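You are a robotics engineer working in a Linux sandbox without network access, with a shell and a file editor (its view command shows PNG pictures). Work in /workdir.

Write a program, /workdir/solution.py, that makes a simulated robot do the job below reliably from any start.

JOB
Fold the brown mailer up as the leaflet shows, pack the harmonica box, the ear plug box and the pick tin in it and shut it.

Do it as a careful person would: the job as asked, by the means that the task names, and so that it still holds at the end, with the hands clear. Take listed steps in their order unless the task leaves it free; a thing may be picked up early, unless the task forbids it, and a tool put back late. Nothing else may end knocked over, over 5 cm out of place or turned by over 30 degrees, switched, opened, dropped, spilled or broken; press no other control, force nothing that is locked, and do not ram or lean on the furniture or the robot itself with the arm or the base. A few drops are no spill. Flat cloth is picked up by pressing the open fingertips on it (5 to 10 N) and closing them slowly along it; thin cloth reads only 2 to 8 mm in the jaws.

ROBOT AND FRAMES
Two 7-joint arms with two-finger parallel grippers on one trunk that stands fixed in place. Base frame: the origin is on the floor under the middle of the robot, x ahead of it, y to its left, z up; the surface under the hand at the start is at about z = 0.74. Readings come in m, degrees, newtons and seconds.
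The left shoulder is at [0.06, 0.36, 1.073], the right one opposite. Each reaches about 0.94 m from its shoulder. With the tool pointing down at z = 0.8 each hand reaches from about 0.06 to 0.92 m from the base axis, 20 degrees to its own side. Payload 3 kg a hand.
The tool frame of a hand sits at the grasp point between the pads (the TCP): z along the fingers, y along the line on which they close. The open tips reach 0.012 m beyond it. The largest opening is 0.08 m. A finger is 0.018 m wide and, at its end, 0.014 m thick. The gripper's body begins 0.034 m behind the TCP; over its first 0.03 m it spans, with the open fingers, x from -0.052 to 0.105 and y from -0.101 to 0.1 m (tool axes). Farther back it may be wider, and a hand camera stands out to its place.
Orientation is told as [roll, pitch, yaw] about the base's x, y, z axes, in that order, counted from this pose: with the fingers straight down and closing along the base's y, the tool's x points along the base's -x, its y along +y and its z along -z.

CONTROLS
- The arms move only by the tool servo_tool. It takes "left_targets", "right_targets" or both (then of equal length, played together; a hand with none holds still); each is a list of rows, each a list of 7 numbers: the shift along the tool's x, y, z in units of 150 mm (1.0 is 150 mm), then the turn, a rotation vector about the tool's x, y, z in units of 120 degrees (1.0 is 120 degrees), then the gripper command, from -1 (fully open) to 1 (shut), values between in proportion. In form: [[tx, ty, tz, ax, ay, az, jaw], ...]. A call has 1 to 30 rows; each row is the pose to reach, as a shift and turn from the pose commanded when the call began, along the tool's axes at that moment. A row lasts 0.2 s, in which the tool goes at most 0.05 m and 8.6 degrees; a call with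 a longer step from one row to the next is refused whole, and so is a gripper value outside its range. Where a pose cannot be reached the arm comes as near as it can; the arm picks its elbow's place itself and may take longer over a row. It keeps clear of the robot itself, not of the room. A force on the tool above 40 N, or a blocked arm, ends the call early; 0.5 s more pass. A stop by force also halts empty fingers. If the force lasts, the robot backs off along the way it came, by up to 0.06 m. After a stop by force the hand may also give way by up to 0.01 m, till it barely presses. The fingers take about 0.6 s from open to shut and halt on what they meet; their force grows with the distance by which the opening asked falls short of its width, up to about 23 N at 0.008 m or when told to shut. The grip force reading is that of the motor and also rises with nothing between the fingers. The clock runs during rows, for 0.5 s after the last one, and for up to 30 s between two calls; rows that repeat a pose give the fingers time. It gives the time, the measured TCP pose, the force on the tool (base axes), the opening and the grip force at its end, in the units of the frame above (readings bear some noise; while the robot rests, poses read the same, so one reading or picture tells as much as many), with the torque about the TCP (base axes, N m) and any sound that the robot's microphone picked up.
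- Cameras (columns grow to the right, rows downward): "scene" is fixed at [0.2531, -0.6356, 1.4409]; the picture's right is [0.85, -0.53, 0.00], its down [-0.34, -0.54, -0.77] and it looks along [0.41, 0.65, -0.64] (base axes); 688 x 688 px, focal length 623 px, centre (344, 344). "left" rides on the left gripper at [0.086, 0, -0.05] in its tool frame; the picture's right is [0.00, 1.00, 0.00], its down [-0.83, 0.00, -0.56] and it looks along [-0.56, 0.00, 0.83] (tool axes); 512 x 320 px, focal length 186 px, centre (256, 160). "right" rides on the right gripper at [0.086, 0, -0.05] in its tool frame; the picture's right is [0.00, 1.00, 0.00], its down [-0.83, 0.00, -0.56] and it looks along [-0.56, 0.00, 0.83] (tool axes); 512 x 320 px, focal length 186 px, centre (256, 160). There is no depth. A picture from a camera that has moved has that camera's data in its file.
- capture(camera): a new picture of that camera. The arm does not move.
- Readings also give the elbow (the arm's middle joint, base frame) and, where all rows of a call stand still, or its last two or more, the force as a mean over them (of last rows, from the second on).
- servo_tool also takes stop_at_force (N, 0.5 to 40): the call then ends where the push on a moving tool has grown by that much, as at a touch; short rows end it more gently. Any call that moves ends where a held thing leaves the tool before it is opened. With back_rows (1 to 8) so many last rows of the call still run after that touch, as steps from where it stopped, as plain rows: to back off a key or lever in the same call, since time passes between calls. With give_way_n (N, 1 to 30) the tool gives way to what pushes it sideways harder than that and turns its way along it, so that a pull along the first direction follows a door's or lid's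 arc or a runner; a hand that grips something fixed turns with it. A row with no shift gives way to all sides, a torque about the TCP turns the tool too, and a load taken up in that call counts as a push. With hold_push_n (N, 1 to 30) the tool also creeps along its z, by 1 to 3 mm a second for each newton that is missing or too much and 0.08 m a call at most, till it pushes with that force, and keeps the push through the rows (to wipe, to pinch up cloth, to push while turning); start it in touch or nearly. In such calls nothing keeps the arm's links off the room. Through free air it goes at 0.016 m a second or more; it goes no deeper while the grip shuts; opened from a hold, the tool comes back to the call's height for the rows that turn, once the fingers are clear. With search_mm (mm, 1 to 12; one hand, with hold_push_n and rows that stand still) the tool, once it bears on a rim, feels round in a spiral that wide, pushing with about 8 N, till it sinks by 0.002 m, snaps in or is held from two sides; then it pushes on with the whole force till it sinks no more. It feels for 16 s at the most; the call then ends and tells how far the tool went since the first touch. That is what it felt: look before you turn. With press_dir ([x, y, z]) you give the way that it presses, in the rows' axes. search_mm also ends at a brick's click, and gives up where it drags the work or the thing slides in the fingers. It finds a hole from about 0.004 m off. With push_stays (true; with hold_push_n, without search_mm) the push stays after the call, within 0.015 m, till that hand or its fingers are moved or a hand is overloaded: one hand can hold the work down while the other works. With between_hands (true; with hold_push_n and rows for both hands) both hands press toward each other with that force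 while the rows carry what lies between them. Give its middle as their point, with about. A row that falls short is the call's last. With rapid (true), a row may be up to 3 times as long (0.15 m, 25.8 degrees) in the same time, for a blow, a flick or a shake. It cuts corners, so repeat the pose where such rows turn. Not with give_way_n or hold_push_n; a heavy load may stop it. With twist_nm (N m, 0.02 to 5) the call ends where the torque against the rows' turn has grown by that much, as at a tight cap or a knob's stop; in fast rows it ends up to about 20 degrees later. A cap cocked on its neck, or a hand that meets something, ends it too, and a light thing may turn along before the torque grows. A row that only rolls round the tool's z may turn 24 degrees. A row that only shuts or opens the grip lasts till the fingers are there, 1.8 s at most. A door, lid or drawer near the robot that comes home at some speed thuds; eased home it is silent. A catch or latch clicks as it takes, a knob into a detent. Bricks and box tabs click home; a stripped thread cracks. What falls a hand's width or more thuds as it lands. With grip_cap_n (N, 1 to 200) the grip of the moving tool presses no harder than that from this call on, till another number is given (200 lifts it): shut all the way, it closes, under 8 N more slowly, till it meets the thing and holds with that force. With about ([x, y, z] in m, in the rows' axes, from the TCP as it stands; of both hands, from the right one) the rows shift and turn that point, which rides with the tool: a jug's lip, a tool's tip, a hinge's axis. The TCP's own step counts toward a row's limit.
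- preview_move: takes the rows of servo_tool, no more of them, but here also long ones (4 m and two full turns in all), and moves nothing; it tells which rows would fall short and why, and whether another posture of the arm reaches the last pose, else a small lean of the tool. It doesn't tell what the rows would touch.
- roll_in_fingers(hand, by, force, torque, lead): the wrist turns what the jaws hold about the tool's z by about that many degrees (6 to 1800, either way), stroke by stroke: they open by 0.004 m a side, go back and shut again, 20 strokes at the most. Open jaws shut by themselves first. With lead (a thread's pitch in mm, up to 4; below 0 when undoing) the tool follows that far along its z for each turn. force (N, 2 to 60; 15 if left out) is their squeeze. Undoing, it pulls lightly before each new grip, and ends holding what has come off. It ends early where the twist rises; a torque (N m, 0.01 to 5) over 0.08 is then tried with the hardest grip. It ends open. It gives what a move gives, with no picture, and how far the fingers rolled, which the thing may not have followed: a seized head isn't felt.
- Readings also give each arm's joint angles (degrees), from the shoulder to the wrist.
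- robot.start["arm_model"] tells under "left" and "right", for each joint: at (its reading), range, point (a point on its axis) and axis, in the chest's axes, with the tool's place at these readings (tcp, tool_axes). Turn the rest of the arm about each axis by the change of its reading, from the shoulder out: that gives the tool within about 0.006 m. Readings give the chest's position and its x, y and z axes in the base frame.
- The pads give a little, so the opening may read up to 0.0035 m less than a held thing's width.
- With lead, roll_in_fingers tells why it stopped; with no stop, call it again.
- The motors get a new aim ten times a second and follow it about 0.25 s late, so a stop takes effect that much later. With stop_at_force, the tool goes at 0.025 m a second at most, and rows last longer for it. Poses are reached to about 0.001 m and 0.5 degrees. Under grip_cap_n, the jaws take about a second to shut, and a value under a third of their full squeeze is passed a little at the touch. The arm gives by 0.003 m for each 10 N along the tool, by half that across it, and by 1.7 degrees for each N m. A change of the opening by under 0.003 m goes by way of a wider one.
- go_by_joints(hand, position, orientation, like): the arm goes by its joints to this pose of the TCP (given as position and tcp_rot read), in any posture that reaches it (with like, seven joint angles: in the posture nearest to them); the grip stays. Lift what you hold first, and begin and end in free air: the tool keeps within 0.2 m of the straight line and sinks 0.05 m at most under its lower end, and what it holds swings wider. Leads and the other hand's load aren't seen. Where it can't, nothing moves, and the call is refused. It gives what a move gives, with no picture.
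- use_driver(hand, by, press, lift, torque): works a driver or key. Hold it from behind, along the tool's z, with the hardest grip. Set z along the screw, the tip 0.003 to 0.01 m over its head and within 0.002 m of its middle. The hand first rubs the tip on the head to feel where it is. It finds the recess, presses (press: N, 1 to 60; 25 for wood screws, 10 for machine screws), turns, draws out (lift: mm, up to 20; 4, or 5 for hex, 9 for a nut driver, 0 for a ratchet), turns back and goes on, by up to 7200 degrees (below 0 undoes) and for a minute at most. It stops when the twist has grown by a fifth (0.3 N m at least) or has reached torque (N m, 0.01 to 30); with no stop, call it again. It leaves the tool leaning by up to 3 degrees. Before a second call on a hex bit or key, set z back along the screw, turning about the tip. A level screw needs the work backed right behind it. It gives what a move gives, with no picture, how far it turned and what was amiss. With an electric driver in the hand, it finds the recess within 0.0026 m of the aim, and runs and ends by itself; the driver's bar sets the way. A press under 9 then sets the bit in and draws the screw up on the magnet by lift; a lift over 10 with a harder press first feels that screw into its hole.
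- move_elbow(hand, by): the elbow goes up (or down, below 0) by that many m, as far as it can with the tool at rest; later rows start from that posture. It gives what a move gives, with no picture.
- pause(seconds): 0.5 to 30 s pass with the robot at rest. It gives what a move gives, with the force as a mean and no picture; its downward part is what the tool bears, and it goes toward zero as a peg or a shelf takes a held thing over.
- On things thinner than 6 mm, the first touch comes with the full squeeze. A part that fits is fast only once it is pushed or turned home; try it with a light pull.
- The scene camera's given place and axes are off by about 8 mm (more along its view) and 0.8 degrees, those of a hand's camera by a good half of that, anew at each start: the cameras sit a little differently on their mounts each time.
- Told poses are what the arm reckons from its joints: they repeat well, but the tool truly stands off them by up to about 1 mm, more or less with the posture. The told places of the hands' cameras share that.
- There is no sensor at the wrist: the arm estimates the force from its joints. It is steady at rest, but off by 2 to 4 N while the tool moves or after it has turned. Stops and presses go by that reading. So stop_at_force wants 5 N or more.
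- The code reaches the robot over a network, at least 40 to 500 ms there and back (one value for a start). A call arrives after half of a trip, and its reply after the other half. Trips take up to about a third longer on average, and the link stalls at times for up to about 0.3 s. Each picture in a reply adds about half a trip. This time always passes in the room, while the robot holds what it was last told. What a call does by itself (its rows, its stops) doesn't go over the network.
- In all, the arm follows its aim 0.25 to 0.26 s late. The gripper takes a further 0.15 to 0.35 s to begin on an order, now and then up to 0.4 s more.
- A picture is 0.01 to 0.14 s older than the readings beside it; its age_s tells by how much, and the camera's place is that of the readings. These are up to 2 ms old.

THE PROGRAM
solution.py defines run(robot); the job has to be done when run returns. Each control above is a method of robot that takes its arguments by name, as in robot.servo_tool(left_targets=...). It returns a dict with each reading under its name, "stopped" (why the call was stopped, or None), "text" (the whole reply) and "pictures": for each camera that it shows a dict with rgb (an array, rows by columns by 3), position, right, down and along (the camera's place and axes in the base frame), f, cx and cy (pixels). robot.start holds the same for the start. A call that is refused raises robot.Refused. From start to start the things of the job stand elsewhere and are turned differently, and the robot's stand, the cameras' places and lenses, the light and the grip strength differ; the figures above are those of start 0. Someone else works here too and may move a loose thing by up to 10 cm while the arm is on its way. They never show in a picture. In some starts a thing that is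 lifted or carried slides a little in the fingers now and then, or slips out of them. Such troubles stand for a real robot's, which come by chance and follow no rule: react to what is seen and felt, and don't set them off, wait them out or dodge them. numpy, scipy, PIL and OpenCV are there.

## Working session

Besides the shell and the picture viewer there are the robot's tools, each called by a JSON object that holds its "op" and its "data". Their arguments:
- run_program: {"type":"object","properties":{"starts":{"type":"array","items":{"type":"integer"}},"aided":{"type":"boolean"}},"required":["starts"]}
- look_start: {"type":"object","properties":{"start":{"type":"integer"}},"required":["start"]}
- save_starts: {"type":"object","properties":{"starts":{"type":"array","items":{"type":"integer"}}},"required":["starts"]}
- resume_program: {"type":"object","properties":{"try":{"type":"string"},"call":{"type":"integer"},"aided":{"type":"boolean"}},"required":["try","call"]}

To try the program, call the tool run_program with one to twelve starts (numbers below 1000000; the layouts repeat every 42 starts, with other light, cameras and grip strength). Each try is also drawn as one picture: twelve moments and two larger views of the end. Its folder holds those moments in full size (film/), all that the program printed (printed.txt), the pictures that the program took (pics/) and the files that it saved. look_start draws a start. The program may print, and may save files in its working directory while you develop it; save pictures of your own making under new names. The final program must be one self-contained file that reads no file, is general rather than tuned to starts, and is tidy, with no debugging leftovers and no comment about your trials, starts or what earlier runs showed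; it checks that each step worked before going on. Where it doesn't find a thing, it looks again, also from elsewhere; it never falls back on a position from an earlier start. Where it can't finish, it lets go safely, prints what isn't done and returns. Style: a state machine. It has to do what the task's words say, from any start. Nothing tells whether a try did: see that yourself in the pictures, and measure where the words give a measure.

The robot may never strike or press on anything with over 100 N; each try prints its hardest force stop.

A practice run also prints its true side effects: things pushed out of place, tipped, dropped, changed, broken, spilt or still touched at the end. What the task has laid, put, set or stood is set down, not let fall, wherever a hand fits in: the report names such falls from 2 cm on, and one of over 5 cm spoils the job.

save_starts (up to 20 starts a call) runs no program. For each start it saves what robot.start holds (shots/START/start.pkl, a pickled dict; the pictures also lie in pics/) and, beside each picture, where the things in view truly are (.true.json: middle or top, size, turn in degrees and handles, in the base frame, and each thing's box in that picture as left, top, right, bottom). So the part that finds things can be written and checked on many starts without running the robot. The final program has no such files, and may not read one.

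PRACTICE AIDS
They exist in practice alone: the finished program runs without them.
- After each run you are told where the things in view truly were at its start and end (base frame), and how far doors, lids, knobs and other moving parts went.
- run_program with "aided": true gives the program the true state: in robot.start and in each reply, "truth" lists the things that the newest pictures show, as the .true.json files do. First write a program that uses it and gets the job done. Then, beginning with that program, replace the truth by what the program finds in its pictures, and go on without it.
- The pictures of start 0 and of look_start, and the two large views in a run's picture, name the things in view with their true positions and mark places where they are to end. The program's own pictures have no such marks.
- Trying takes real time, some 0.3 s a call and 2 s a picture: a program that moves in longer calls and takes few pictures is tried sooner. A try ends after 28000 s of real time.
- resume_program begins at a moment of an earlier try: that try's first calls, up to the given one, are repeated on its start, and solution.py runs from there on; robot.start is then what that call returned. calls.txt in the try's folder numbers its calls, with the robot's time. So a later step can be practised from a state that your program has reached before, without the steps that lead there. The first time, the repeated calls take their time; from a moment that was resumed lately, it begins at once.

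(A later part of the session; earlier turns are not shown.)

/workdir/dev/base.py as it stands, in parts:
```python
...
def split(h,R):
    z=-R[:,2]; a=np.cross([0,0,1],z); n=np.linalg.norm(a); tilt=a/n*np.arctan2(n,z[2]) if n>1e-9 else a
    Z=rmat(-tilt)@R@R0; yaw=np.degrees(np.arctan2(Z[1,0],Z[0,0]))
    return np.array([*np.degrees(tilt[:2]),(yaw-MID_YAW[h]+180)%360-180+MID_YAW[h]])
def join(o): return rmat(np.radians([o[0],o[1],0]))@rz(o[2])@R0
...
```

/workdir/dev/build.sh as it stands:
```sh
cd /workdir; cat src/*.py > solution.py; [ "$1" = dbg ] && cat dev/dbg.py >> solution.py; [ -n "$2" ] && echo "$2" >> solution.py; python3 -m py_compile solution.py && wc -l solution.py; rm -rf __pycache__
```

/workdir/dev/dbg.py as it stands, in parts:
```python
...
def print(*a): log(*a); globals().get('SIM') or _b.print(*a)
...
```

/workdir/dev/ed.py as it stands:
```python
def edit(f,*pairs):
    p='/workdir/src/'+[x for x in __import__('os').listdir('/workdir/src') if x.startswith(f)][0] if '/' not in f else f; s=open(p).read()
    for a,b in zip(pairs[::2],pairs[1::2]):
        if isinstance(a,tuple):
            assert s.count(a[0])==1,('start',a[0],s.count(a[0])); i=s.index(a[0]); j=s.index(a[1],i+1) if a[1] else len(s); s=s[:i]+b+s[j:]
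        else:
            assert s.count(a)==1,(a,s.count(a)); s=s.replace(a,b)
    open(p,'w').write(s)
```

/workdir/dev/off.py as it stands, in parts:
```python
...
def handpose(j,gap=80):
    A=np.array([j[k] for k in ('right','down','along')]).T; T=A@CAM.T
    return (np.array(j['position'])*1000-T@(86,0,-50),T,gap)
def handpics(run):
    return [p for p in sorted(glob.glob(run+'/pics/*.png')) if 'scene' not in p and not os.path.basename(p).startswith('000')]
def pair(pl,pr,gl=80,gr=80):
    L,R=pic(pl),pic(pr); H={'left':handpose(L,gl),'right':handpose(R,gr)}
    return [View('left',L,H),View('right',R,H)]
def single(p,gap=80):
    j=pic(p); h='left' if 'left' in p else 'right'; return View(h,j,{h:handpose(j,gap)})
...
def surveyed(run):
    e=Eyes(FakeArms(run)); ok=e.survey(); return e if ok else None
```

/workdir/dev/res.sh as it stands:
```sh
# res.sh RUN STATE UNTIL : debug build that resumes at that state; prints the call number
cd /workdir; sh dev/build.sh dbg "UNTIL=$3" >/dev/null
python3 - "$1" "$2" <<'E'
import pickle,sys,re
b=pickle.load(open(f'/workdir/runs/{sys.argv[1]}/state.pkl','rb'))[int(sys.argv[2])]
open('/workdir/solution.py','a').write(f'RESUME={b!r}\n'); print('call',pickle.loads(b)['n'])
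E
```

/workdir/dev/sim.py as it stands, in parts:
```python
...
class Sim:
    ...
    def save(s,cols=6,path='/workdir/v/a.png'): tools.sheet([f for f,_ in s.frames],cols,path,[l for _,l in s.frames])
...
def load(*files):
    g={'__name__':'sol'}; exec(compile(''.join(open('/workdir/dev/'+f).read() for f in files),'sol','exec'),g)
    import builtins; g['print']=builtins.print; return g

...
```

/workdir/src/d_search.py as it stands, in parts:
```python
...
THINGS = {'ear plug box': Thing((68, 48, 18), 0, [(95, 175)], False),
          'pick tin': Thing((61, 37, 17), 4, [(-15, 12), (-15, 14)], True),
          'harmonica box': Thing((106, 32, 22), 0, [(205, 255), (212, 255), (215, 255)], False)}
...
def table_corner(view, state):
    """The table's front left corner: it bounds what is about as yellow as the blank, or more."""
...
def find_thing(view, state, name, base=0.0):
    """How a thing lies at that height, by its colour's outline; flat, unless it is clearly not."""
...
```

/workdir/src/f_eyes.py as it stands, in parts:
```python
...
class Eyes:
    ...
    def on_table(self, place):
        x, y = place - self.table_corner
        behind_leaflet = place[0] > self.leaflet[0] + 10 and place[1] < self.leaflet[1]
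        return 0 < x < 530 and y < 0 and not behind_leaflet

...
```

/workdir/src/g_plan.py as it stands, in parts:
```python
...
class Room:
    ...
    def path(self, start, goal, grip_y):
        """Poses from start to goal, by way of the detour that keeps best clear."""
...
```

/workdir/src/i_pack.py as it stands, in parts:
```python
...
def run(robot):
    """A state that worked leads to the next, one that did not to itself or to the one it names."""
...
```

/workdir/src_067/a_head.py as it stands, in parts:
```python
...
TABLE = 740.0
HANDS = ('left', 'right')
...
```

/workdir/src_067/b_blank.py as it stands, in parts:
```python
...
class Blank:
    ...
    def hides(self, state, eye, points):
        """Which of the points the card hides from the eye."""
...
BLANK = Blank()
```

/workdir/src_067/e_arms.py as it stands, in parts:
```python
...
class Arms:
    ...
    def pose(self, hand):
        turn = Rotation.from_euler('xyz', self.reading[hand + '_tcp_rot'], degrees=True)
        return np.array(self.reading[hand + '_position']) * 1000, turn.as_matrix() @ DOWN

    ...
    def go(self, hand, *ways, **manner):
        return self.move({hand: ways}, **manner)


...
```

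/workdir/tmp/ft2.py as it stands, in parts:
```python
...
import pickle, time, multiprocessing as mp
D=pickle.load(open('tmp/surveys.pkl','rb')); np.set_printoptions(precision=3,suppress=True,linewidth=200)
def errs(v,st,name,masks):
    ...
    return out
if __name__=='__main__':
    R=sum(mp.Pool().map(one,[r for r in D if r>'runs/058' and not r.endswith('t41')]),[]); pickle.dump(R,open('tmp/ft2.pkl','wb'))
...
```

```bash
cd /workdir && cat src/e_arms.py; sed -n 1,60p src/h_job.py
```

```text
# ---------------------------------------------------------------- moving

class Trouble(Exception):
    """The job cannot go on."""


# A waypoint: place of the TCP, tool axes and jaw gap (None keeps them), then its pace: at most
# step mm and turn degrees a row, in at least so many rows.
Way = namedtuple('Way', 'place axes gap step turn rows', defaults=(None, None, None, 40, 8, 1))
RIGHT_SHOULDER, RIGHT_REACH = np.array([60.0, -360.0]), 785.0
MIDDLE_YAW = {'left': -65, 'right': 80}
POSE_NOISE = np.diag([0.55 ** 2] * 3 + [np.radians(0.15) ** 2] * 3)


def lean_and_yaw(hand, axes):
    """Tool axes as two angles of lean and a yaw within the range of that hand's wrist."""
    up = -axes[:, 2]
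    hinge = np.cross((0, 0, 1), up)
    size = np.linalg.norm(hinge) + 1e-12
    lean = hinge / size * np.degrees(np.arctan2(size, up[2]))
    level = turn_by(-lean) @ axes @ DOWN
    yaw = np.degrees(np.arctan2(level[1, 0], level[0, 0]))
    return np.array([lean[0], lean[1], wrap(yaw, MIDDLE_YAW[hand])])


def axes_between(hand, start, end, count):
    path = np.linspace(lean_and_yaw(hand, start), lean_and_yaw(hand, end), count + 1)
    return [turn_by((a, b, 0)) @ rz(yaw) @ DOWN for a, b, yaw in path]


class Arms:
    """Plays waypoints on the robot and keeps track of the poses that it was told."""

    def __init__(self, robot):
        self.robot, self.reading = robot, dict(robot.start)
        self.aim, self.aim_doubt, self.clicks = {}, {}, 0
        for hand in HANDS:
            self.aim[hand] = Way(gap=min(self.width(hand), 80))
            self.adopt_measured_pose(hand)

    def pose(self, hand):
        turn = Rotation.from_euler('xyz', self.reading[hand + '_tcp_rot'], degrees=True)
        return np.array(self.reading[hand + '_position']) * 1000, turn.as_matrix() @ DOWN

    def width(self, hand):
        return self.reading[hand + '_grip_width'] * 1000

    def lag(self, hand):
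        """How far the hand has given way to what it touches."""
        return self.pose(hand)[0] - self.aim[hand].place

    def call(self, control, **arguments):
        try:
            reply = getattr(self.robot, control)(**arguments)
        except self.robot.Refused as refusal:
            raise Trouble(f'the robot refused a move: {refusal}') from refusal
        self.reading.update(reply)
        self.clicks += 'heard: click' in reply['text']
        return reply

    def wait(self, seconds):
        self.call('pause', seconds=seconds)

    def limit_grip(self, hand, force):
        self.call('servo_tool', **{hand + '_targets': self.targets(hand, [self.aim[hand]])},
                  grip_cap_n=force)

    def view(self, hand):
        picture = self.call('capture', camera=hand)['pictures'][hand]
        return View(hand, picture, {h: (*self.pose(h), self.width(h)) for h in HANDS})

    def set_posture(self, hand, way, joints):
        angles = Rotation.from_matrix(way.axes @ DOWN).as_euler('xyz', degrees=True)
        self.call('go_by_joints', hand=hand, position=[x / 1000 for x in way.place],
                  orientation=angles.tolist(), like=joints)
        self.adopt_measured_pose(hand)

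    def adopt_measured_pose(self, hand):
        self.aim[hand] = Way(*self.pose(hand), self.aim[hand].gap)
        self.aim_doubt[hand] = 2 * POSE_NOISE

    def advance_aim(self, hand, aim, free):
        """Rows are relative, so the aim drifts; in free air the measured pose corrects it."""
        lever = np.eye(6)
        lever[:3, 3:] = np.cross(np.eye(3), self.aim[hand].place - aim.place)
        doubt = lever @ self.aim_doubt[hand] @ lever.T + 0.003 * POSE_NOISE
        self.aim[hand], self.aim_doubt[hand] = aim, doubt
        error = np.r_[self.lag(hand), np.radians(turn_of(self.pose(hand)[1] @ aim.axes.T))]
        if free and np.linalg.norm(error[:3]) > 2.5:
            self.adopt_measured_pose(hand)
        elif free:
            gain = doubt @ np.linalg.inv(doubt + POSE_NOISE)
            fix = gain @ error
            self.aim[hand] = Way(aim.place + fix[:3], turn_by(np.degrees(fix[3:])) @ aim.axes,
                                 aim.gap)
            self.aim_doubt[hand] = doubt - gain @ doubt

    def cut_into_rows(self, paths):
        rows, here = {hand: [] for hand in paths}, dict(self.aim)
        for ways in zip(*paths.values()):
            goals, count = {}, 1
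            for hand, way in zip(paths, ways):
                goal = goals[hand] = Way(*(old if new is None else new
                                           for old, new in zip(here[hand][:3], way)))
                turns = axes_between(hand, here[hand].axes, goal.axes, 4)
                angle = 4 * max(np.linalg.norm(turn_of(a.T @ b)) for a, b in zip(turns, turns[1:]))
                length = np.linalg.norm(goal.place - here[hand].place)
                count = max(count, way.rows, int(max(length / way.step, angle / way.turn) + 0.999))
            for hand, goal in goals.items():
                poses = zip(np.linspace(here[hand].place, goal.place, count + 1),
                            axes_between(hand, here[hand].axes, goal.axes, count))
                rows[hand] += [Way(place, axes, goal.gap) for place, axes in poses][1:]
                here[hand] = rows[hand][-1]
        return rows

    def targets(self, hand, rows):
        place, axes = self.aim[hand][:2]
        return [np.r_[(row.place - place) @ axes / 150, turn_of(axes.T @ row.axes) / 120,
                      1 - row.gap / 40].tolist() for row in rows]

    def rows_after_stop(self, rows, why):
        """What is left of a stopped move, led in by a slow return to where it broke off."""
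        row = re.search(r'row (\d+)', why)
        done = max(0, int(row[1]) - 2) if row else 0
        rest = {hand: rows[hand][done:] if hand in rows else [self.aim[hand]] for hand in HANDS}
        for hand in HANDS:
            self.adopt_measured_pose(hand)
        moved = [hand for hand in HANDS if hand in rows
                 or np.linalg.norm(rest[hand][0].place - self.aim[hand].place) > 1.5]
        lead = self.cut_into_rows({hand: [Way(*rest[hand][0][:3], 1.2, 1)] for hand in moved})
        count = max(map(len, rest.values()))
        return {hand: lead[hand] + (rest[hand] + rest[hand][-1:] * count)[1:count]
                for hand in moved}

    def accept_shortfall(self, hand, goal):
        self.adopt_measured_pose(hand)
        place, axes = self.pose(hand)
        if max(np.linalg.norm(goal.place - place) / 12,
               np.linalg.norm(turn_of(goal.axes @ axes.T)) / 4) > 1:
            raise Trouble('a pose is out of reach')

    def move(self, paths, free=False, insist=True):
        """Play the hands' waypoints together, and tell whether they got to the end.

        free: they end touching nothing.  insist: they are taken up again after a stop.
        """
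        rows, stops = self.cut_into_rows(paths), 0
        while any(rows.values()):
            reply = self.call('servo_tool', **{hand + '_targets': self.targets(hand, part[:30])
                                               for hand, part in rows.items()})
            if reply['stopped']:
                rows, stops = self.rows_after_stop(rows, reply['stopped']), stops + 1
                if not insist:
                    return False
                if stops > (2 if 'force' in reply['stopped'] else 5):
                    raise Trouble('a hand is blocked')
            else:
                for hand, part in rows.items():
                    if f'{hand} hand out of reach' in reply['text']:
                        self.accept_shortfall(hand, part[:30][-1])
                    else:
                        self.advance_aim(hand, part[:30][-1], free and len(part) <= 30)
                rows = {hand: part[30:] for hand, part in rows.items()}
        return True

    def go(self, hand, *ways, **manner):
        return self.move({hand: ways}, **manner)


def camera_at(eye, axes, **more):
    return Way(np.asarray(eye) - axes @ (86, 0, -50), axes, **more)


def from_side(side, lean, camera=-1):
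    """Tool axes that lean out to a side and close along X; the camera is inside (+1) or outside."""
    return rx(-side * lean) @ rz(90 * side * camera) @ DOWN


class Frame:
    """The mailer's frame; it makes waypoints out of places and axes given in it."""

    def __init__(self, x, y, yaw):
        self.pose = np.array([x, y, yaw])
        self.origin, self.turn = np.array([x, y, TABLE]), rz(yaw)

    def to_base(self, place):
        return self.origin + np.asarray(place) @ self.turn.T

    def way(self, place, axes, gap=None, point=TIP, **pace):
        """Bring that point of the tool to the place."""
        return Way(self.to_base(place - axes @ point), self.turn @ axes, gap, **pace)

    def touch(self, place, normal, axes, gap, **pace):
        """Bring the fingertips onto a face that runs through the place."""
        tips = corners((-8.7, -gap / 2 - 13.5, 0), (8.7, gap / 2 + 13.5, 0))
        return self.way(place - (tips @ axes.T @ normal).min() * np.asarray(normal), axes, gap,
                        **pace)


class FrontGrip:
    """A hand on the top edge of the front wall, y out from the middle and leaning to that side."""

    def __init__(self, hold, frame, angle):
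        self.hold, self.frame, self.angle = hold, frame, angle
        self.hand, self.y, self.lean, self.height = hold

    def way(self, angle=None, gap=None, out=0, lift=0, rock=0, upright=False, **pace):
        """The wall at that angle, the floor lifted or rocked up about its back crease."""
        angle = self.angle if angle is None else angle
        axes = ry((self.angle if upright else angle) - 90) @ from_side(np.sign(self.y), self.lean)
        x, z = (self.height + out) * unit(angle)
        place = (49, 0, 1.5) + ry(rock) @ (-98 - x, self.y, z + lift)
        return self.frame.way(place, ry(rock) @ axes, gap, **pace)

    def rolled(self, angle, pivot, **pace):
        """The floor rolled about a line on the table that runs along X at Y = pivot."""
        place, axes = self.way()[:2]
        hinge, roll = self.frame.to_base((0, pivot, 0)), turn_by(angle * self.frame.turn[:, 0])
        return Way(hinge + roll @ (place - hinge), roll @ axes, **pace)


# ---------------------------------------------------------------- the job

# Grips on the front wall: hand, Y, lean and height above the crease.  Each leaves the other hand
# the room that it needs.
SLIDING_HOLD, CROSSED_HOLD = ('right', -64, 22, 48), ('right', 64, 22, 48)
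EAR_HOLDS = {RIGHT: ('left', 64, 22, 48), LEFT: ('right', -57, 32, 54)}
WALL_HOLDS = {LEFT: EAR_HOLDS[LEFT], RIGHT: ('left', 50, 35, 55)}
WING_HOLDS = {RIGHT: WALL_HOLDS[RIGHT], LEFT: ('right', -28, 3, 52)}
# Places in the box: X, Y, yaw and the height of what the thing lies on.
BERTHS = {'ear plug box': (4, 21, 0, 3), 'pick tin': (4, -28, 0, 3),
          'harmonica box': (-6, 0, -90, 21)}
FRONT_EDGE = 73.1       # from the front crease
LID_CREASE = np.array([48, 74.6])       # X and height
TUCKING_LID = 42        # the lid's angle at which the flap still clears the front wall
EAR_FOLDED = 74         # a side wall jams on an ear that stands out farther
FULL_GRIP = 200


class Handwork:
    """Ways of holding the mailer that several steps share."""

    def __init__(self, robot):
        self.arms = Arms(robot)
        self.eyes = Eyes(self.arms)
        self.go = self.arms.go
        self.grip = None            # the hand on the front wall
        self.presser = None         # the hand that holds the blank down
        self.work_place = None      # the mailer's pose for folding

    def shifted(self, hand, shift, **pace):
        return Way(self.arms.aim[hand].place + self.eyes.frame.turn @ shift, **pace)

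    def park(self, side, axes=None):
        axes = from_side(side, 15) if axes is None else axes
        self.go(hand_on(side), self.eyes.frame.way((-30 + 40 * side, 240 * side, 190), axes, 80),
                free=True)

    def rest_right_arm(self, posture):
        self.go('right', Way(self.arms.aim['right'].place.clip((0, -999, TABLE + 100), None)),
                Way(RIGHT_REST.place))
        self.arms.set_posture('right', RIGHT_REST, posture)

    def press(self, hand, x, y, axes, gap, depth):
        """Hold the blank down; the arm's own give sets the force."""
        def tips(z, **pace):
            return self.eyes.frame.touch((x, y, 3 + z), UP, axes, gap, **pace)

        self.go(hand, tips(110), tips(8, step=25), free=True)
        down = tips(-depth, step=1.5)
        self.presser = hand
        self.go(hand, tips(1.5, step=3), down._replace(place=down.place - (depth / 4, 0, 0)))
        if self.arms.lag(hand)[2] < 1.5:
            raise Trouble('the hand does not bear on the blank')

    def stop_pressing(self, height=120):
        hand, self.presser = self.presser, None
        if hand:
            self.go(hand, self.shifted(hand, (0, 0, 10), step=5),
                    self.shifted(hand, (0, 0, height), step=30), free=True)
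```

```bash
cd /workdir && sed -n 60,124p src/b_blank.py; ls runs/067_start211 runs/067_start211/pics | head -30; ls runs/067_start211/pics | tail -60 | grep png | tr '\n' ' '; cat dev/dbg.py | head -70
```

```text
            cells = np.round((np.array(loop)[:, ::-1] + self.BORDER) * self.SCALE)
            cv2.fillPoly(self.map, [cells.astype(np.int32)], label)
        rows = []
        for i, loop in loops + [(0, slot) for slot in SLOTS]:
            for a, b in zip(loop, loop[1:] + loop[:1]):
                for p, along in self.points_on(a, b):
                    if self.panel_at(p + 0.8 * np.array([-along[1], along[0]])) == 255:
                        rows += [(i, 0, *p, z, *along, 0) for z in (-1.5, 1.5)]
        for i, panel in list(enumerate(PANELS.values()))[1:]:
            for p, along in self.points_on(*panel.crease):
                rows += [(i, 1, *p, z, *along, 0) for z in (-1.5, 1.5)]
        rows = np.array(rows)
        self.panel, self.on_crease = rows[:, 0].astype(int), rows[:, 1] > 0
        self.points, self.along = rows[:, 2:5], rows[:, 5:]
        self.across = np.cross([0, 0, 1], self.along)

    @staticmethod
    def points_on(a, b, step=5.0):
        a, b = np.array(a, float), np.array(b, float)
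        length = np.linalg.norm(b - a)
        count = int(round(length / step))
        return [(a + (b - a) * (k + 0.5) / count, (b - a) / length) for k in range(count)]

    def panel_at(self, p):
        cell = np.clip(np.round((p + self.BORDER) * self.SCALE), 0, len(self.map) - 1).astype(int)
        return self.map[cell[..., 0], cell[..., 1]]

    @staticmethod
    def frames(state):
        """Turn and shift of each panel, from the flat blank to the base frame."""
        turns = [rz(state['yaw']) @ ry(-state['tilt'])]
        shifts = [(state['x'], state['y'], TABLE + 1.5) + 49 * (turns[0] - rz(state['yaw']))[:, 0]]
        for name in NAMES[1:]:
            parent = NAMES.index(PANELS[name].parent)
            a, b = (np.array([*end, 0.0]) for end in PANELS[name].crease)
            turns.append(turns[parent] @ turn_by(np.sign(b - a) * state[name]))
            shifts.append(shifts[parent] + (turns[parent] - turns[-1]) @ a)
        return np.array(turns), np.array(shifts)

    def edges(self, state):
        """The edge points and their directions in the base frame, and which of them are sharp."""
        turns, shifts = self.frames(state)
        fold = np.array([0.0] + [state[name] for name in NAMES[1:]])[self.panel]
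        half = np.clip(fold, -130, 130) / 2 * self.on_crease
        depth = self.points[:, 2] / np.where(self.points[:, 2] * half > 0, cosd(half), 1)
        flat = self.points + self.across * (depth * sind(half))[:, None]
        flat[:, 2] = depth * cosd(half)
        return (np.einsum('nij,nj->ni', turns[self.panel], flat) + shifts[self.panel],
                np.einsum('nij,nj->ni', turns[self.panel], self.along),
                ~self.on_crease | (abs(fold) > 25))

    def hides(self, state, eye, points):
        """Which of the points the card hides from the eye."""
        hidden = np.zeros(len(points), bool)
        for i, (turn, shift) in enumerate(zip(*self.frames(state))):
            e, p = (eye - shift) @ turn, (points - shift) @ turn
            behind = p[:, 2] * e[2] < 0
            p = p[behind]
            crossing = p + (e - p) * (p[:, 2] / (p[:, 2] - e[2]))[:, None]
            hidden[behind] |= self.panel_at(crossing[:, :2]) == i
        return hidden


BLANK = Blank()

runs/067_start211:
calls.txt
film
film.png
pics
printed.txt
solution.py

runs/067_start211/pics:
000_left.json
000_left.png
000_right.json
000_right.png
000_scene.json
000_scene.png
006_left.json
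006_left.png
007_right.json
007_right.png
010_left.json
010_left.png
011_right.json
011_right.png
014_left.json
014_left.png
020_left.json
020_left.png
021_right.json
021_right.png
028_left.json
244_left.png 245_right.png 247_left.png 248_right.png 253_right.png 256_right.png 258_right.png 263_left.png 264_right.png 268_right.png 270_right.png 273_right.png 275_right.png 279_left.png 280_right.png 285_right.png 287_right.png 290_right.png 292_right.png 296_left.png 297_right.png 301_right.png 307_left.png 308_right.png 314_left.png 315_right.png 321_left.png 322_right.png 328_left.png 329_right.png 

# ======== development wrapper: logs only, the program itself never sees the truth
import pickle as _pk, builtins as _b, time as _time, sys as _sys, base64 as _b64
SHORT={'front':'FW','back':'BW','lid':'LID','flap':'TF'}; _LONG={'front':'front wall','back':'back wall','lid':'lid','flap':'tuck flap'}
for _h in HANDS:
    for _k,_s,_l in (('front ear','FE','front ear'),('back ear','BE','back ear'),('wing','W','lid wing'),('outer','O','outer wall'),('top','T','wall top'),('inner','I','inner wall')):
        SHORT[_h+' '+_k]=_h[0].upper()+_s; _LONG[_h+' '+_k]=_h+' '+_l
RESUME=None; ENTER=lambda i,blob,first:None; SHOT=lambda t:None; UNTIL=99
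_lf=_sys.stdout if globals().get('SIM') else open('log.txt','w')
def log(*a): _b.print(*a,file=_lf,flush=True)
def print(*a): log(*a); globals().get('SIM') or _b.print(*a)
class _D: n=0; T={}; seen={}; k=0; i=0; pose=''; cpu=0; ST={}; rec=None if globals().get('SIM') else open('rec.pkl','wb')
def _f(v,d=0): return ' '.join(f'{x:.{d}f}' for x in v)
def _true():
    m=_D.T.get('brown mailer')
    if not m: return None
    s={k:_D.T['brown mailer '+l]['now'] for k,l in _LONG.items() if 'brown mailer '+l in _D.T}
    return dict(s,x=m['centre'][0]*1000,y=m['centre'][1]*1000,yaw=wrap(m['yaw']+90,60),tilt=m['tilt'])
_call=Arms.call
def _dcall(self,control,**k):
    r=_call(self,control,**k); _D.n+=1; _D.T.update({t['name']:t for t in r.get('truth') or []})
    if _D.rec: _pk.dump((control,k,{a:b for a,b in r.items() if a!='pictures'}),_D.rec); _D.rec.flush()
    if control=='capture': return r
    _D.k+=1; R=self.reading; o=f"  {_D.i}.{_D.k} #{_D.n} t={R['t']:.0f}"
    for h in HANDS:
        F=R[h+'_wrist_force']; o+=f" {h[0].upper() if h+'_targets' in k else h[0]}{self.width(h):.0f}"+(f"[{_f(F)}]" if np.linalg.norm(F)>7 else '')
    t=_true()
    if t:
        ch={n:t[n] for n in SHORT if n in t and abs(t[n]-_D.seen.get(n,0))>2.5}; _D.seen.update(ch); o+=' '+' '.join(f'{SHORT[n]}={v:.0f}' for n,v in ch.items())
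        p=_f([t[k] for k in POSE]); o+=' | '+p if p!=_D.pose else ''; _D.pose=p
    ex=[l[:150] for l in r['text'].split('\n') if l.startswith(('stopped','heard')) or 'out of reach' in l]
    con=[c for c in r.get('contacts','').replace(' box','').replace(' plug','').replace(' tin','').split() if not re.fullmatch(r'([A-Z]+|base)~([A-Z]+|base):\d+',c)]
    log(o,*['NOTE '+e.replace('out of reach, approached as far as the arm can','OOR').split('; the comm')[0].split('(the read')[0] for e in ex],*con); SHOT(f'{_D.i}.{_D.k}')
    return r
Arms.call=_dcall
_vis=None if globals().get('SIM') else open('vis.pkl','wb')
def _case(kind,**k):
    if _vis:
        k['views']=[(v.n,v.hand,v.hands) for v in k['views']]; _pk.dump(dict(k,kind=kind,i=_D.i,n=_D.n,true=_true(),T=dict(_D.T)),_vis); _vis.flush()
_view=Arms.view
def _dview(self,hand): v=_view(self,hand); v.n=_D.n; return v
Arms.view=_dview
_srch=Eyes.search
def _dsrch(self,expected,spreads):
    t0=_time.process_time(); f=_srch(self,expected,spreads)
    t=_true(); _case('search',before=dict(self.state),expected=expected,spreads=spreads,views=self.views,after=dict(f.state),q=f.quality); e=t and [f.state[k]-t[k] for k in POSE[:3]]
    log(f"  loc #{_D.n} q={f.quality:.2f} v{len(self.views)} {_time.process_time()-t0:.1f}s moved {_f([f.state[k]-self.state[k] for k in POSE[:3]])}",*([f"err {_f(e,1)}"] if t else []))
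    return f
Eyes.search=_dsrch
_ang=Eyes.angle_of
def _dang(self,panel,least):
    s0=dict(self.state); v=_ang(self,panel,least); t=_true() or {}
    log(f"  meas {SHORT[panel]}={v:.0f} true {t.get(panel,np.nan):.0f}"); _case('angle',panel=panel,least=least,views=self.views,before=s0,after=dict(self.state))
    return v
Eyes.angle_of=_dang
_ft=find_thing
def find_thing(view,state,name,*a):
    p=_ft(view,state,name,*a); t=_D.T.get(name)
    if name in _D.name:
        log('  thing',name,'None' if p is None else _f([*p.pose,*p.size]),*(['true',_f(np.array(t['centre'])*1000),_f([t['yaw'],t.get('tilt',0)])] if t else [])); _case('thing',name=name,args=a,views=[view],after=dict(state),pose=p and tuple(p))
    return p
def _dump(job):
    e=job.eyes; g=job.grip
    return _pk.dumps(dict(i=_D.i,n=_D.n,aim={h:tuple(w) for h,w in job.arms.aim.items()},eyes={**{k:v for k,v in e.__dict__.items() if k not in('arms','views')},'things':{k:v.pose for k,v in e.things.items()}},grip=g and (g.hold,g.frame.pose,g.angle),presser=job.presser,work_place=job.work_place))
_so=states_of
def states_of(job):
    S=_so(job); first=0; seen=set()
    if RESUME:
        d=_pk.loads(RESUME); first=d['i']; job.arms.aim=job.arms.aim if globals().get('NOAIM') else {h:Way(*w) for h,w in d['aim'].items()}; job.eyes.__dict__.update(d['eyes']); job.eyes.things={k:Lying(v,np.array(THINGS[k].size)) for k,v in job.eyes.things.items()}; job.presser=d['presser']; job.work_place=d['work_place']
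```

```bash
cd /workdir && cat > tmp/e1.py <<'E'
from ed import edit
edit('d_', """              key=lambda fit: fit.cost)
    return np.sqrt""", """              key=lambda fit: fit.cost)
    if BLANK.hides(state, eye, np.array([(*fit.x[:2], TABLE + base + size[2])]))[0]:
        return np.inf, None
    return np.sqrt""")
edit('i_', """        push = (grasp.gap / 2 + 0.4 * height) * grasp.axes[:, 1] * (1, 1, 0)
        end = max((grasp._replace(place=grasp.place + side * push, step=4) for side in (1, -1)),
                  key=room)
        self.go('right', grasp._replace(place=grasp.place + (0, 0, 100)), free=True)
        self.go('right', grasp._replace(step=10), end, insist=False)
""", """        top = grasp.place + (0, 0, 6)
        push = (grasp.gap / 2 + 0.4 * height) * grasp.axes[:, 1] * (1, 1, 0)
        end = max((grasp._replace(place=top + side * push, step=8) for side in (1, -1)), key=room)
        self.go('right', grasp._replace(place=top + (0, 0, 100)), free=True)
        self.go('right', grasp._replace(place=top, step=10), end, insist=False)
""")
E
dev/py tmp/e1.py
cat > tmp/ft3.py <<'E'
from off import *
import pickle, time, multiprocessing as mp
OLD={}; exec(''.join(open(f).read() for f in sorted(glob.glob('/workdir/src_067/*.py'))),OLD)
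D=pickle.load(open('tmp/surveys.pkl','rb')); np.set_printoptions(precision=0,suppress=True,linewidth=200)
BOX={'front':88,'back':90,'lid':-90,'flap':0}
for h in HANDS: BOX.update({h+' front ear':90,h+' back ear':90,h+' wing':80,h+' outer':90,h+' top':90,h+' inner':90})
def one(run):
    e=surveyed(run); st=e.state; out=[]; P=handpics(run); V=[(v,'survey',st) for v in pair(P[0],P[1])]
    x=max(480,e.table_corner[0]+110); ahead=x+28-60; y=min(max([200]+[p[1]+170 for p,_ in e.things.values()]),-360+np.sqrt(785**2-ahead**2))
    sb={**st,**BOX,'x':x,'y':y,'yaw':85}
    for p in P[-45:]:
        if 'right' in os.path.basename(p):
            tcp,T,_=handpose(json.load(open(p[:-4]+'.json')))
            if T[2,2]<-0.9 and tcp[1]<110: V.append((single(p),os.path.basename(p)[:3],sb))
    n=0; tt=0
    for v,tag,s in V:
        for name in THINGS:
            a=OLD['find_thing'](v,s,name); t0=time.process_time(); b=find_thing(v,s,name); tt=max(tt,time.process_time()-t0); n+=1
            if b and not e.on_table(b.pose[:2]): b=None
            if (a is None)!=(b is None) or (b and (np.linalg.norm(a[:2]-b.pose[:2])>4 or b.size[2]>25)): out.append(f'{run[5:]} {tag} {v.hand} z{v.hands[v.hand][0][2]-740:.0f} {name} old {a} new {b and (b.pose,b.size)} survey {e.things[name].pose if name in e.things else None}'.replace('array',''))
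    return out,n,tt
if __name__=='__main__':
    R=mp.Pool().map(one,[r for r in sorted(glob.glob('runs/06[67]*')) if not r.endswith('t41')])
    L=sum([r[0] for r in R],[]); print(len(L),sum(r[1] for r in R),max(r[2] for r in R)); print('\n'.join(L[:60]))
E
time dev/py tmp/ft3.py
```

```text
17 993 0.5568616509999913
066_start216 221 right z203 pick tin old [199. -54. 110.] new None survey [ 606. -242.  112.]
066_start216 296 right z181 pick tin old [143. 236. 133.] new None survey [ 606. -242.  112.]
066_start238 233 right z204 pick tin old [-140.  275.  124.] new None survey [ 668. -141.  150.]
067_start220 257 right z91 pick tin old [226.  78. 104.] new None survey [627. -43. 158.]
067_start239 274 right z182 harmonica box old None new (([ 625., -135.,  183.]), ([106,  22,  32])) survey [ 623. -139.    9.]
067_start240 301 right z181 pick tin old None new (([ 532., -125.,  155.]), ([61, 37, 17])) survey [ 565. -105.  112.]
067_start240 303 right z281 pick tin old None new (([ 533., -124.,  154.]), ([61, 37, 17])) survey [ 565. -105.  112.]
067_start240 314 right z281 pick tin old None new (([ 533., -124.,  154.]), ([61, 37, 17])) survey [ 565. -105.  112.]
067_start240 324 right z282 pick tin old None new (([ 533., -124.,  154.]), ([61, 37, 17])) survey [ 565. -105.  112.]
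067_start240 334 right z281 pick tin old None new (([ 534., -124.,  154.]), ([61, 37, 17])) survey [ 565. -105.  112.]
067_start240 345 right z281 pick tin old None new (([ 533., -124.,  155.]), ([61, 37, 17])) survey [ 565. -105.  112.]
067_start240 355 right z282 pick tin old None new (([ 533., -124.,  154.]), ([61, 37, 17])) survey [ 565. -105.  112.]
067_start240 362 right z281 pick tin old [-21. 230. 132.] new None survey [ 565. -105.  112.]
067_start240 366 right z281 pick tin old None new (([ 534., -124.,  155.]), ([61, 37, 17])) survey [ 565. -105.  112.]
067_start240 376 right z282 pick tin old None new (([ 533., -124.,  154.]), ([61, 37, 17])) survey [ 565. -105.  112.]
067_start240 380 right z281 pick tin old None new (([ 533., -122.,  157.]), ([61, 37, 17])) survey [ 565. -105.  112.]
067_start248 222 right z203 pick tin old [181. 150. 104.] new None survey [531. -68.  82.]
real	2m12.712s
user	3m43.763s
sys	0m21.130s
```

```bash
cd /workdir && ls runs/067_start239/pics | grep -E '^2(7|8)[0-9]_right.png' | tr '\n' ' '; dev/py -c "
from PIL import Image; import glob
P=[p for p in sorted(glob.glob('runs/067_start239/pics/2[78]*_right.png')) if int(p.split('/')[-1][:3])>=274][:4]
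o=Image.new('RGB',(1024,640))
for i,p in enumerate(P): o.paste(Image.open(p),(512*(i%2),320*(i//2)))
o.save('tmp/h239.png')"
```

```text
272_right.png 274_right.png 277_right.png 279_right.png 287_right.png 
```

View /workdir/tmp/h239.png

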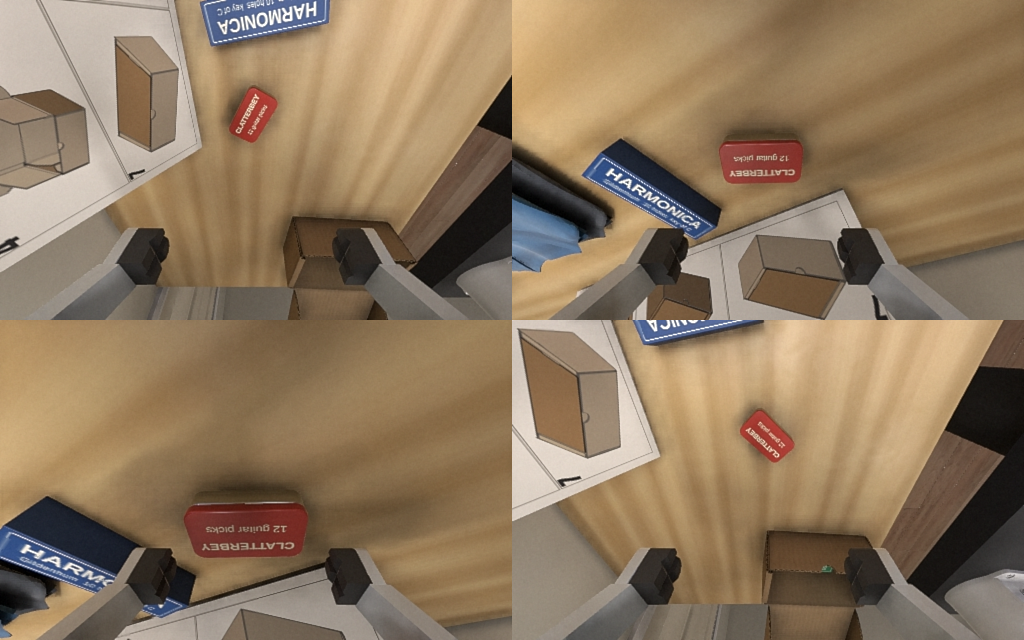

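```bash
cd /workdir && sh dev/res.sh 069_start206 22 23; (echo "NOAIM=1; STAGE=['harmonica box']"; cat dev/edge.txt) >> solution.py
```

```text
call 28
```

{"op": "resume_program", "data": {"try": "069_start206", "call": 253, "aided": true}}

```text
start 206: the program ran to its end; ended at 818 s after 99 calls; force stops 0; side effects: none; picture: runs/072_start206/film.png
truly, at the start (base frame, m): brown mailer middle [0.49, 0.21, 0.741], turned -66.0 degrees; harmonica box middle [0.436, -0.121, 0.751], turned 168.0 degrees; brown mailer inside top [0.494, 0.212, 0.743], turned -66.0 degrees; ear plug box middle [0.364, -0.041, 0.749], turned -80.0 degrees; pick tin middle [0.53, -0.071, 0.748], turned -101.0 degrees; mailer leaflet middle [0.749, -0.225, 0.873], turned -90.0 degrees; folded blue baby shirt middle [0.495, -0.295, 0.77], turned -89.0 degrees; brown mailer right inner wall middle [0.574, 0.024, 0.741], turned to 0.0 degrees (shut 90.0, open 0.0); folded grey baby shirt middle [0.503, -0.292, 0.75], turned -91.0 degrees; brown mailer left back ear middle [0.523, 0.342, 0.741], turned to 0.0 degrees (shut 90.0, open 0.0); brown mailer left outer wall middle [0.439, 0.324, 0.741], turned to -0.0 degrees (shut 90.0, open 0.0); brown mailer left wall top middle [0.422, 0.36, 0.741], turned to 0.0 degrees (shut 90.0, open 0.0); brown mailer right wall top middle [0.558, 0.06, 0.741], turned to 0.0 degrees (shut 90.0, open 0.0); brown mailer back wall middle [0.568, 0.245, 0.741], turned to -0.0 degrees (shut 90.0, open 0.0); brown mailer left inner wall middle [0.406, 0.396, 0.741], turned to 0.0 degrees (shut 90.0, open 0.0); brown mailer left front ear middle [0.37, 0.273, 0.741], turned to -0.0 degrees (shut 90.0, open 0.0)
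truly, at the end (base frame, m): brown mailer middle [0.479, 0.2, 0.741], turned -5.0 degrees; harmonica box middle [0.436, -0.121, 0.751], turned 168.0 degrees; brown mailer inside top [0.48, 0.204, 0.743], turned -5.0 degrees; ear plug box middle [0.46, 0.207, 0.752], turned -94.0 degrees; pick tin middle [0.352, 0.014, 0.758], turned -72.0 degrees; brown mailer right lid wing middle [0.565, 0.286, 0.852], turned to 89.1 degrees (shut 90.0, open 0.0); brown mailer tuck flap middle [0.493, 0.349, 0.872], turned to 69.5 degrees (shut 90.0, open 0.0); brown mailer left lid wing middle [0.412, 0.299, 0.852], turned to 93.3 degrees (shut 90.0, open 0.0); brown mailer lid middle [0.488, 0.301, 0.827], turned to -69.7 degrees (shut 90.0, open 0.0); brown mailer right wall top middle [0.564, 0.193, 0.815], turned to 81.0 degrees (shut 90.0, open 0.0); brown mailer left wall top middle [0.395, 0.208, 0.815], turned to 81.9 degrees (shut 90.0, open 0.0); brown mailer back wall middle [0.484, 0.252, 0.778], turned to 85.1 degrees (shut 90.0, open 0.0); brown mailer right inner wall middle [0.561, 0.193, 0.78], turned to 98.3 degrees (shut 90.0, open 0.0); brown mailer front wall middle [0.475, 0.15, 0.778], turned to 86.7 degrees (shut 90.0, open 0.0); brown mailer right back ear middle [0.567, 0.223, 0.778], turned to 89.4 degrees (shut 90.0, open 0.0); brown mailer right outer wall middle [0.568, 0.193, 0.778], turned to 89.6 degrees (shut 90.0, open 0.0)
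truly, parts that move: brown mailer right inner wall turns from 90 (shut) to 0 (open) degrees: 0 at the start, 0 to 98.3 on the way, 98.3 at the end; brown mailer left back ear turns from 90 (shut) to 0 (open) degrees: 0 at the start, 0 to 89.4 on the way, 89.4 at the end; brown mailer left outer wall turns from 90 (shut) to 0 (open) degrees: -0 at the start, -0 to 89.6 on the way, 89.6 at the end; brown mailer left wall top turns from 90 (shut) to 0 (open) degrees: 0 at the start, 0 to 81.9 on the way, 81.9 at the end; brown mailer right wall top turns from 90 (shut) to 0 (open) degrees: 0 at the start, 0 to 81 on the way, 81 at the end; brown mailer back wall turns from 90 (shut) to 0 (open) degrees: -0 at the start, -0 to 85.1 on the way, 85.1 at the end; brown mailer left inner wall turns from 90 (shut) to 0 (open) degrees: 0 at the start, 0 to 97.5 on the way, 97.5 at the end; brown mailer left front ear turns from 90 (shut) to 0 (open) degrees: -0 at the start, -0 to 89.4 on the way, 89.4 at the end
Stopped at "pack the pick tin": it did not work in 9 tries.
Not done: pack the pick tin, pack the harmonica box, bring the lid over, tuck the flap in, press the lid shut, take the hands away
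```

```bash
cd /workdir && head -40 runs/072_start206/log.txt | cut -c1-130; dev/py -c "
from PIL import Image; import glob
P=[p for p in sorted(glob.glob('runs/072_start206/pics/*_right.png'))][1:7]; print(P)
o=Image.new('RGB',(1536,640))
for i,p in enumerate(P): o.paste(Image.open(p),(512*(i%3),320*(i//3)))
o.save('tmp/h239.png')"
```

```text
-- 22 pack the pick tin #0
  22.1 #1 t=668 l60 R80 FW=87 TF=70 LFE=89 RFE=89 RBE=89 RO=90 RT=81 RI=98 | 479 200 85 0
  thing pick tin None true 332 9 758 -76 88
  22.2 #3 t=670 l60 R80 LID=-70 LW=93 LT=82 RW=89
  thing pick tin None true 332 9 758 -76 88
  22.3 #5 t=673 l60 R80 LBE=89 LO=90 LI=98
  thing pick tin None true 332 9 758 -76 88
  22.4 #7 t=676 l60 R80 BW=85
  thing pick tin None true 332 9 758 -76 88
  22.5 #9 t=679 l60 R80 
  thing pick tin 329 8 108 61 17 37 true 332 9 758 -76 88
  22.6 #11 t=682 l60 R80 
  thing pick tin None true 332 9 758 -76 88
  22.7 #13 t=684 l60 R41 
  22.8 #14 t=688 l60 R41 
  22.9 #15 t=690 l60 R41 
  AGAIN pack the pick tin False
-- 22 pack the pick tin #15
  22.10 #16 t=691 l60 R80 
  thing pick tin None true 352 14 758 -72 88
  22.11 #18 t=693 l60 R80 
  thing pick tin None true 352 14 758 -72 88
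  22.12 #20 t=696 l60 R80 
  thing pick tin None true 352 14 758 -72 88
  22.13 #22 t=699 l60 R80 
  thing pick tin None true 352 14 758 -72 88
  22.14 #24 t=702 l60 R80 
  thing pick tin None true 352 14 758 -72 88
  22.15 #26 t=705 l60 R80 
  AGAIN pack the pick tin False
-- 22 pack the pick tin #27
  22.16 #28 t=708 l60 R80 
  thing pick tin None true 352 14 758 -72 88
  22.17 #30 t=711 l60 R80 
  thing pick tin None true 352 14 758 -72 88
  22.18 #32 t=714 l60 R80 
  thing pick tin 271 -366 154 61 37 17 true 352 14 758 -72 88
  22.19 #34 t=718 l60 R80 
  thing pick tin None true 352 14 758 -72 88
  22.20 #36 t=720 l60 R80 
['runs/072_start206/pics/305_right.png', 'runs/072_start206/pics/307_right.png', 'runs/072_start206/pics/309_right.png', 'runs/072_start206/pics/311_right.png', 'runs/072_start206/pics/313_right.png', 'runs/072_start206/pics/318_right.png']
```

View /workdir/tmp/h239.png

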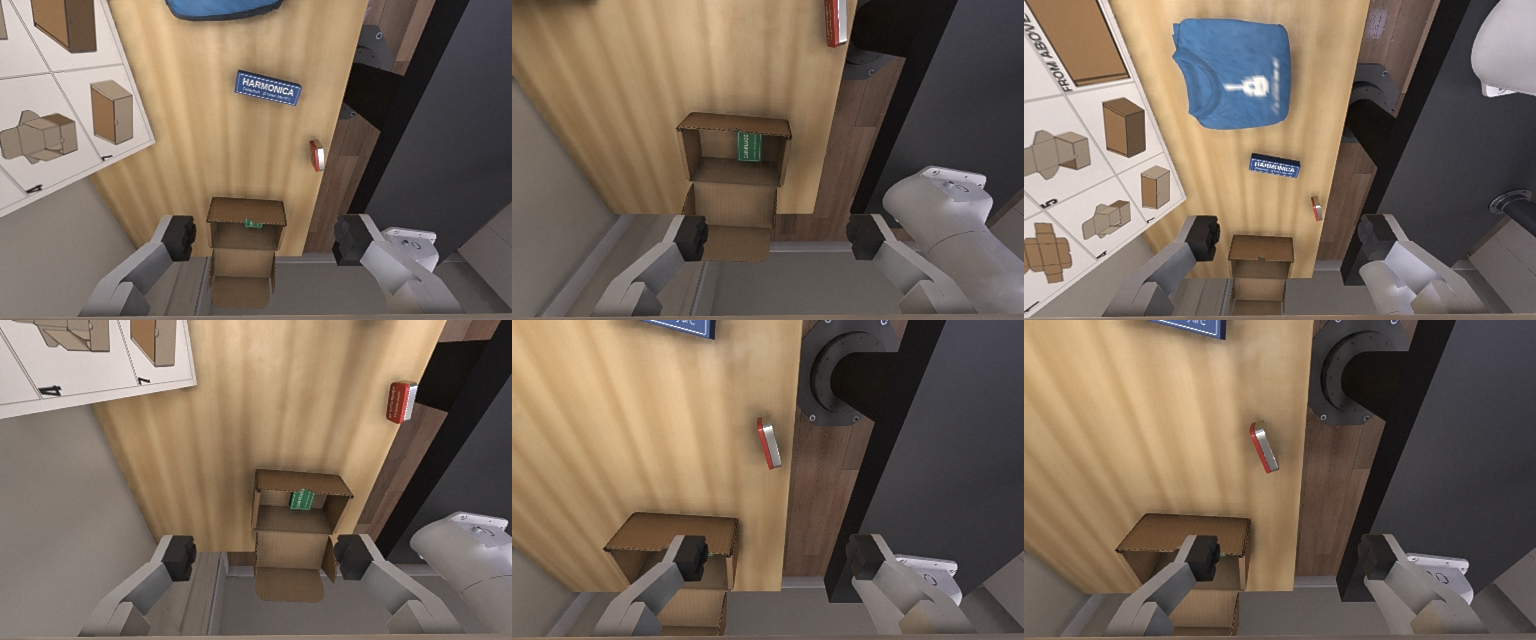

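```bash
cd /workdir && sh dev/build.sh && awk 'length>100' solution.py | wc -l; python3 -c "
used=[215,216,219,224,232,233,237,238,241,246,40,41,211,217,220,222,230,235,236,239,240,242,248,251]
u={s%42 for s in used}; print([252+k for k in range(42) if k not in u])"
```

```text
1773 solution.py
0
[252, 254, 255, 256, 260, 263, 265, 267, 268, 269, 270, 271, 273, 276, 285, 286, 287, 289, 291]
```

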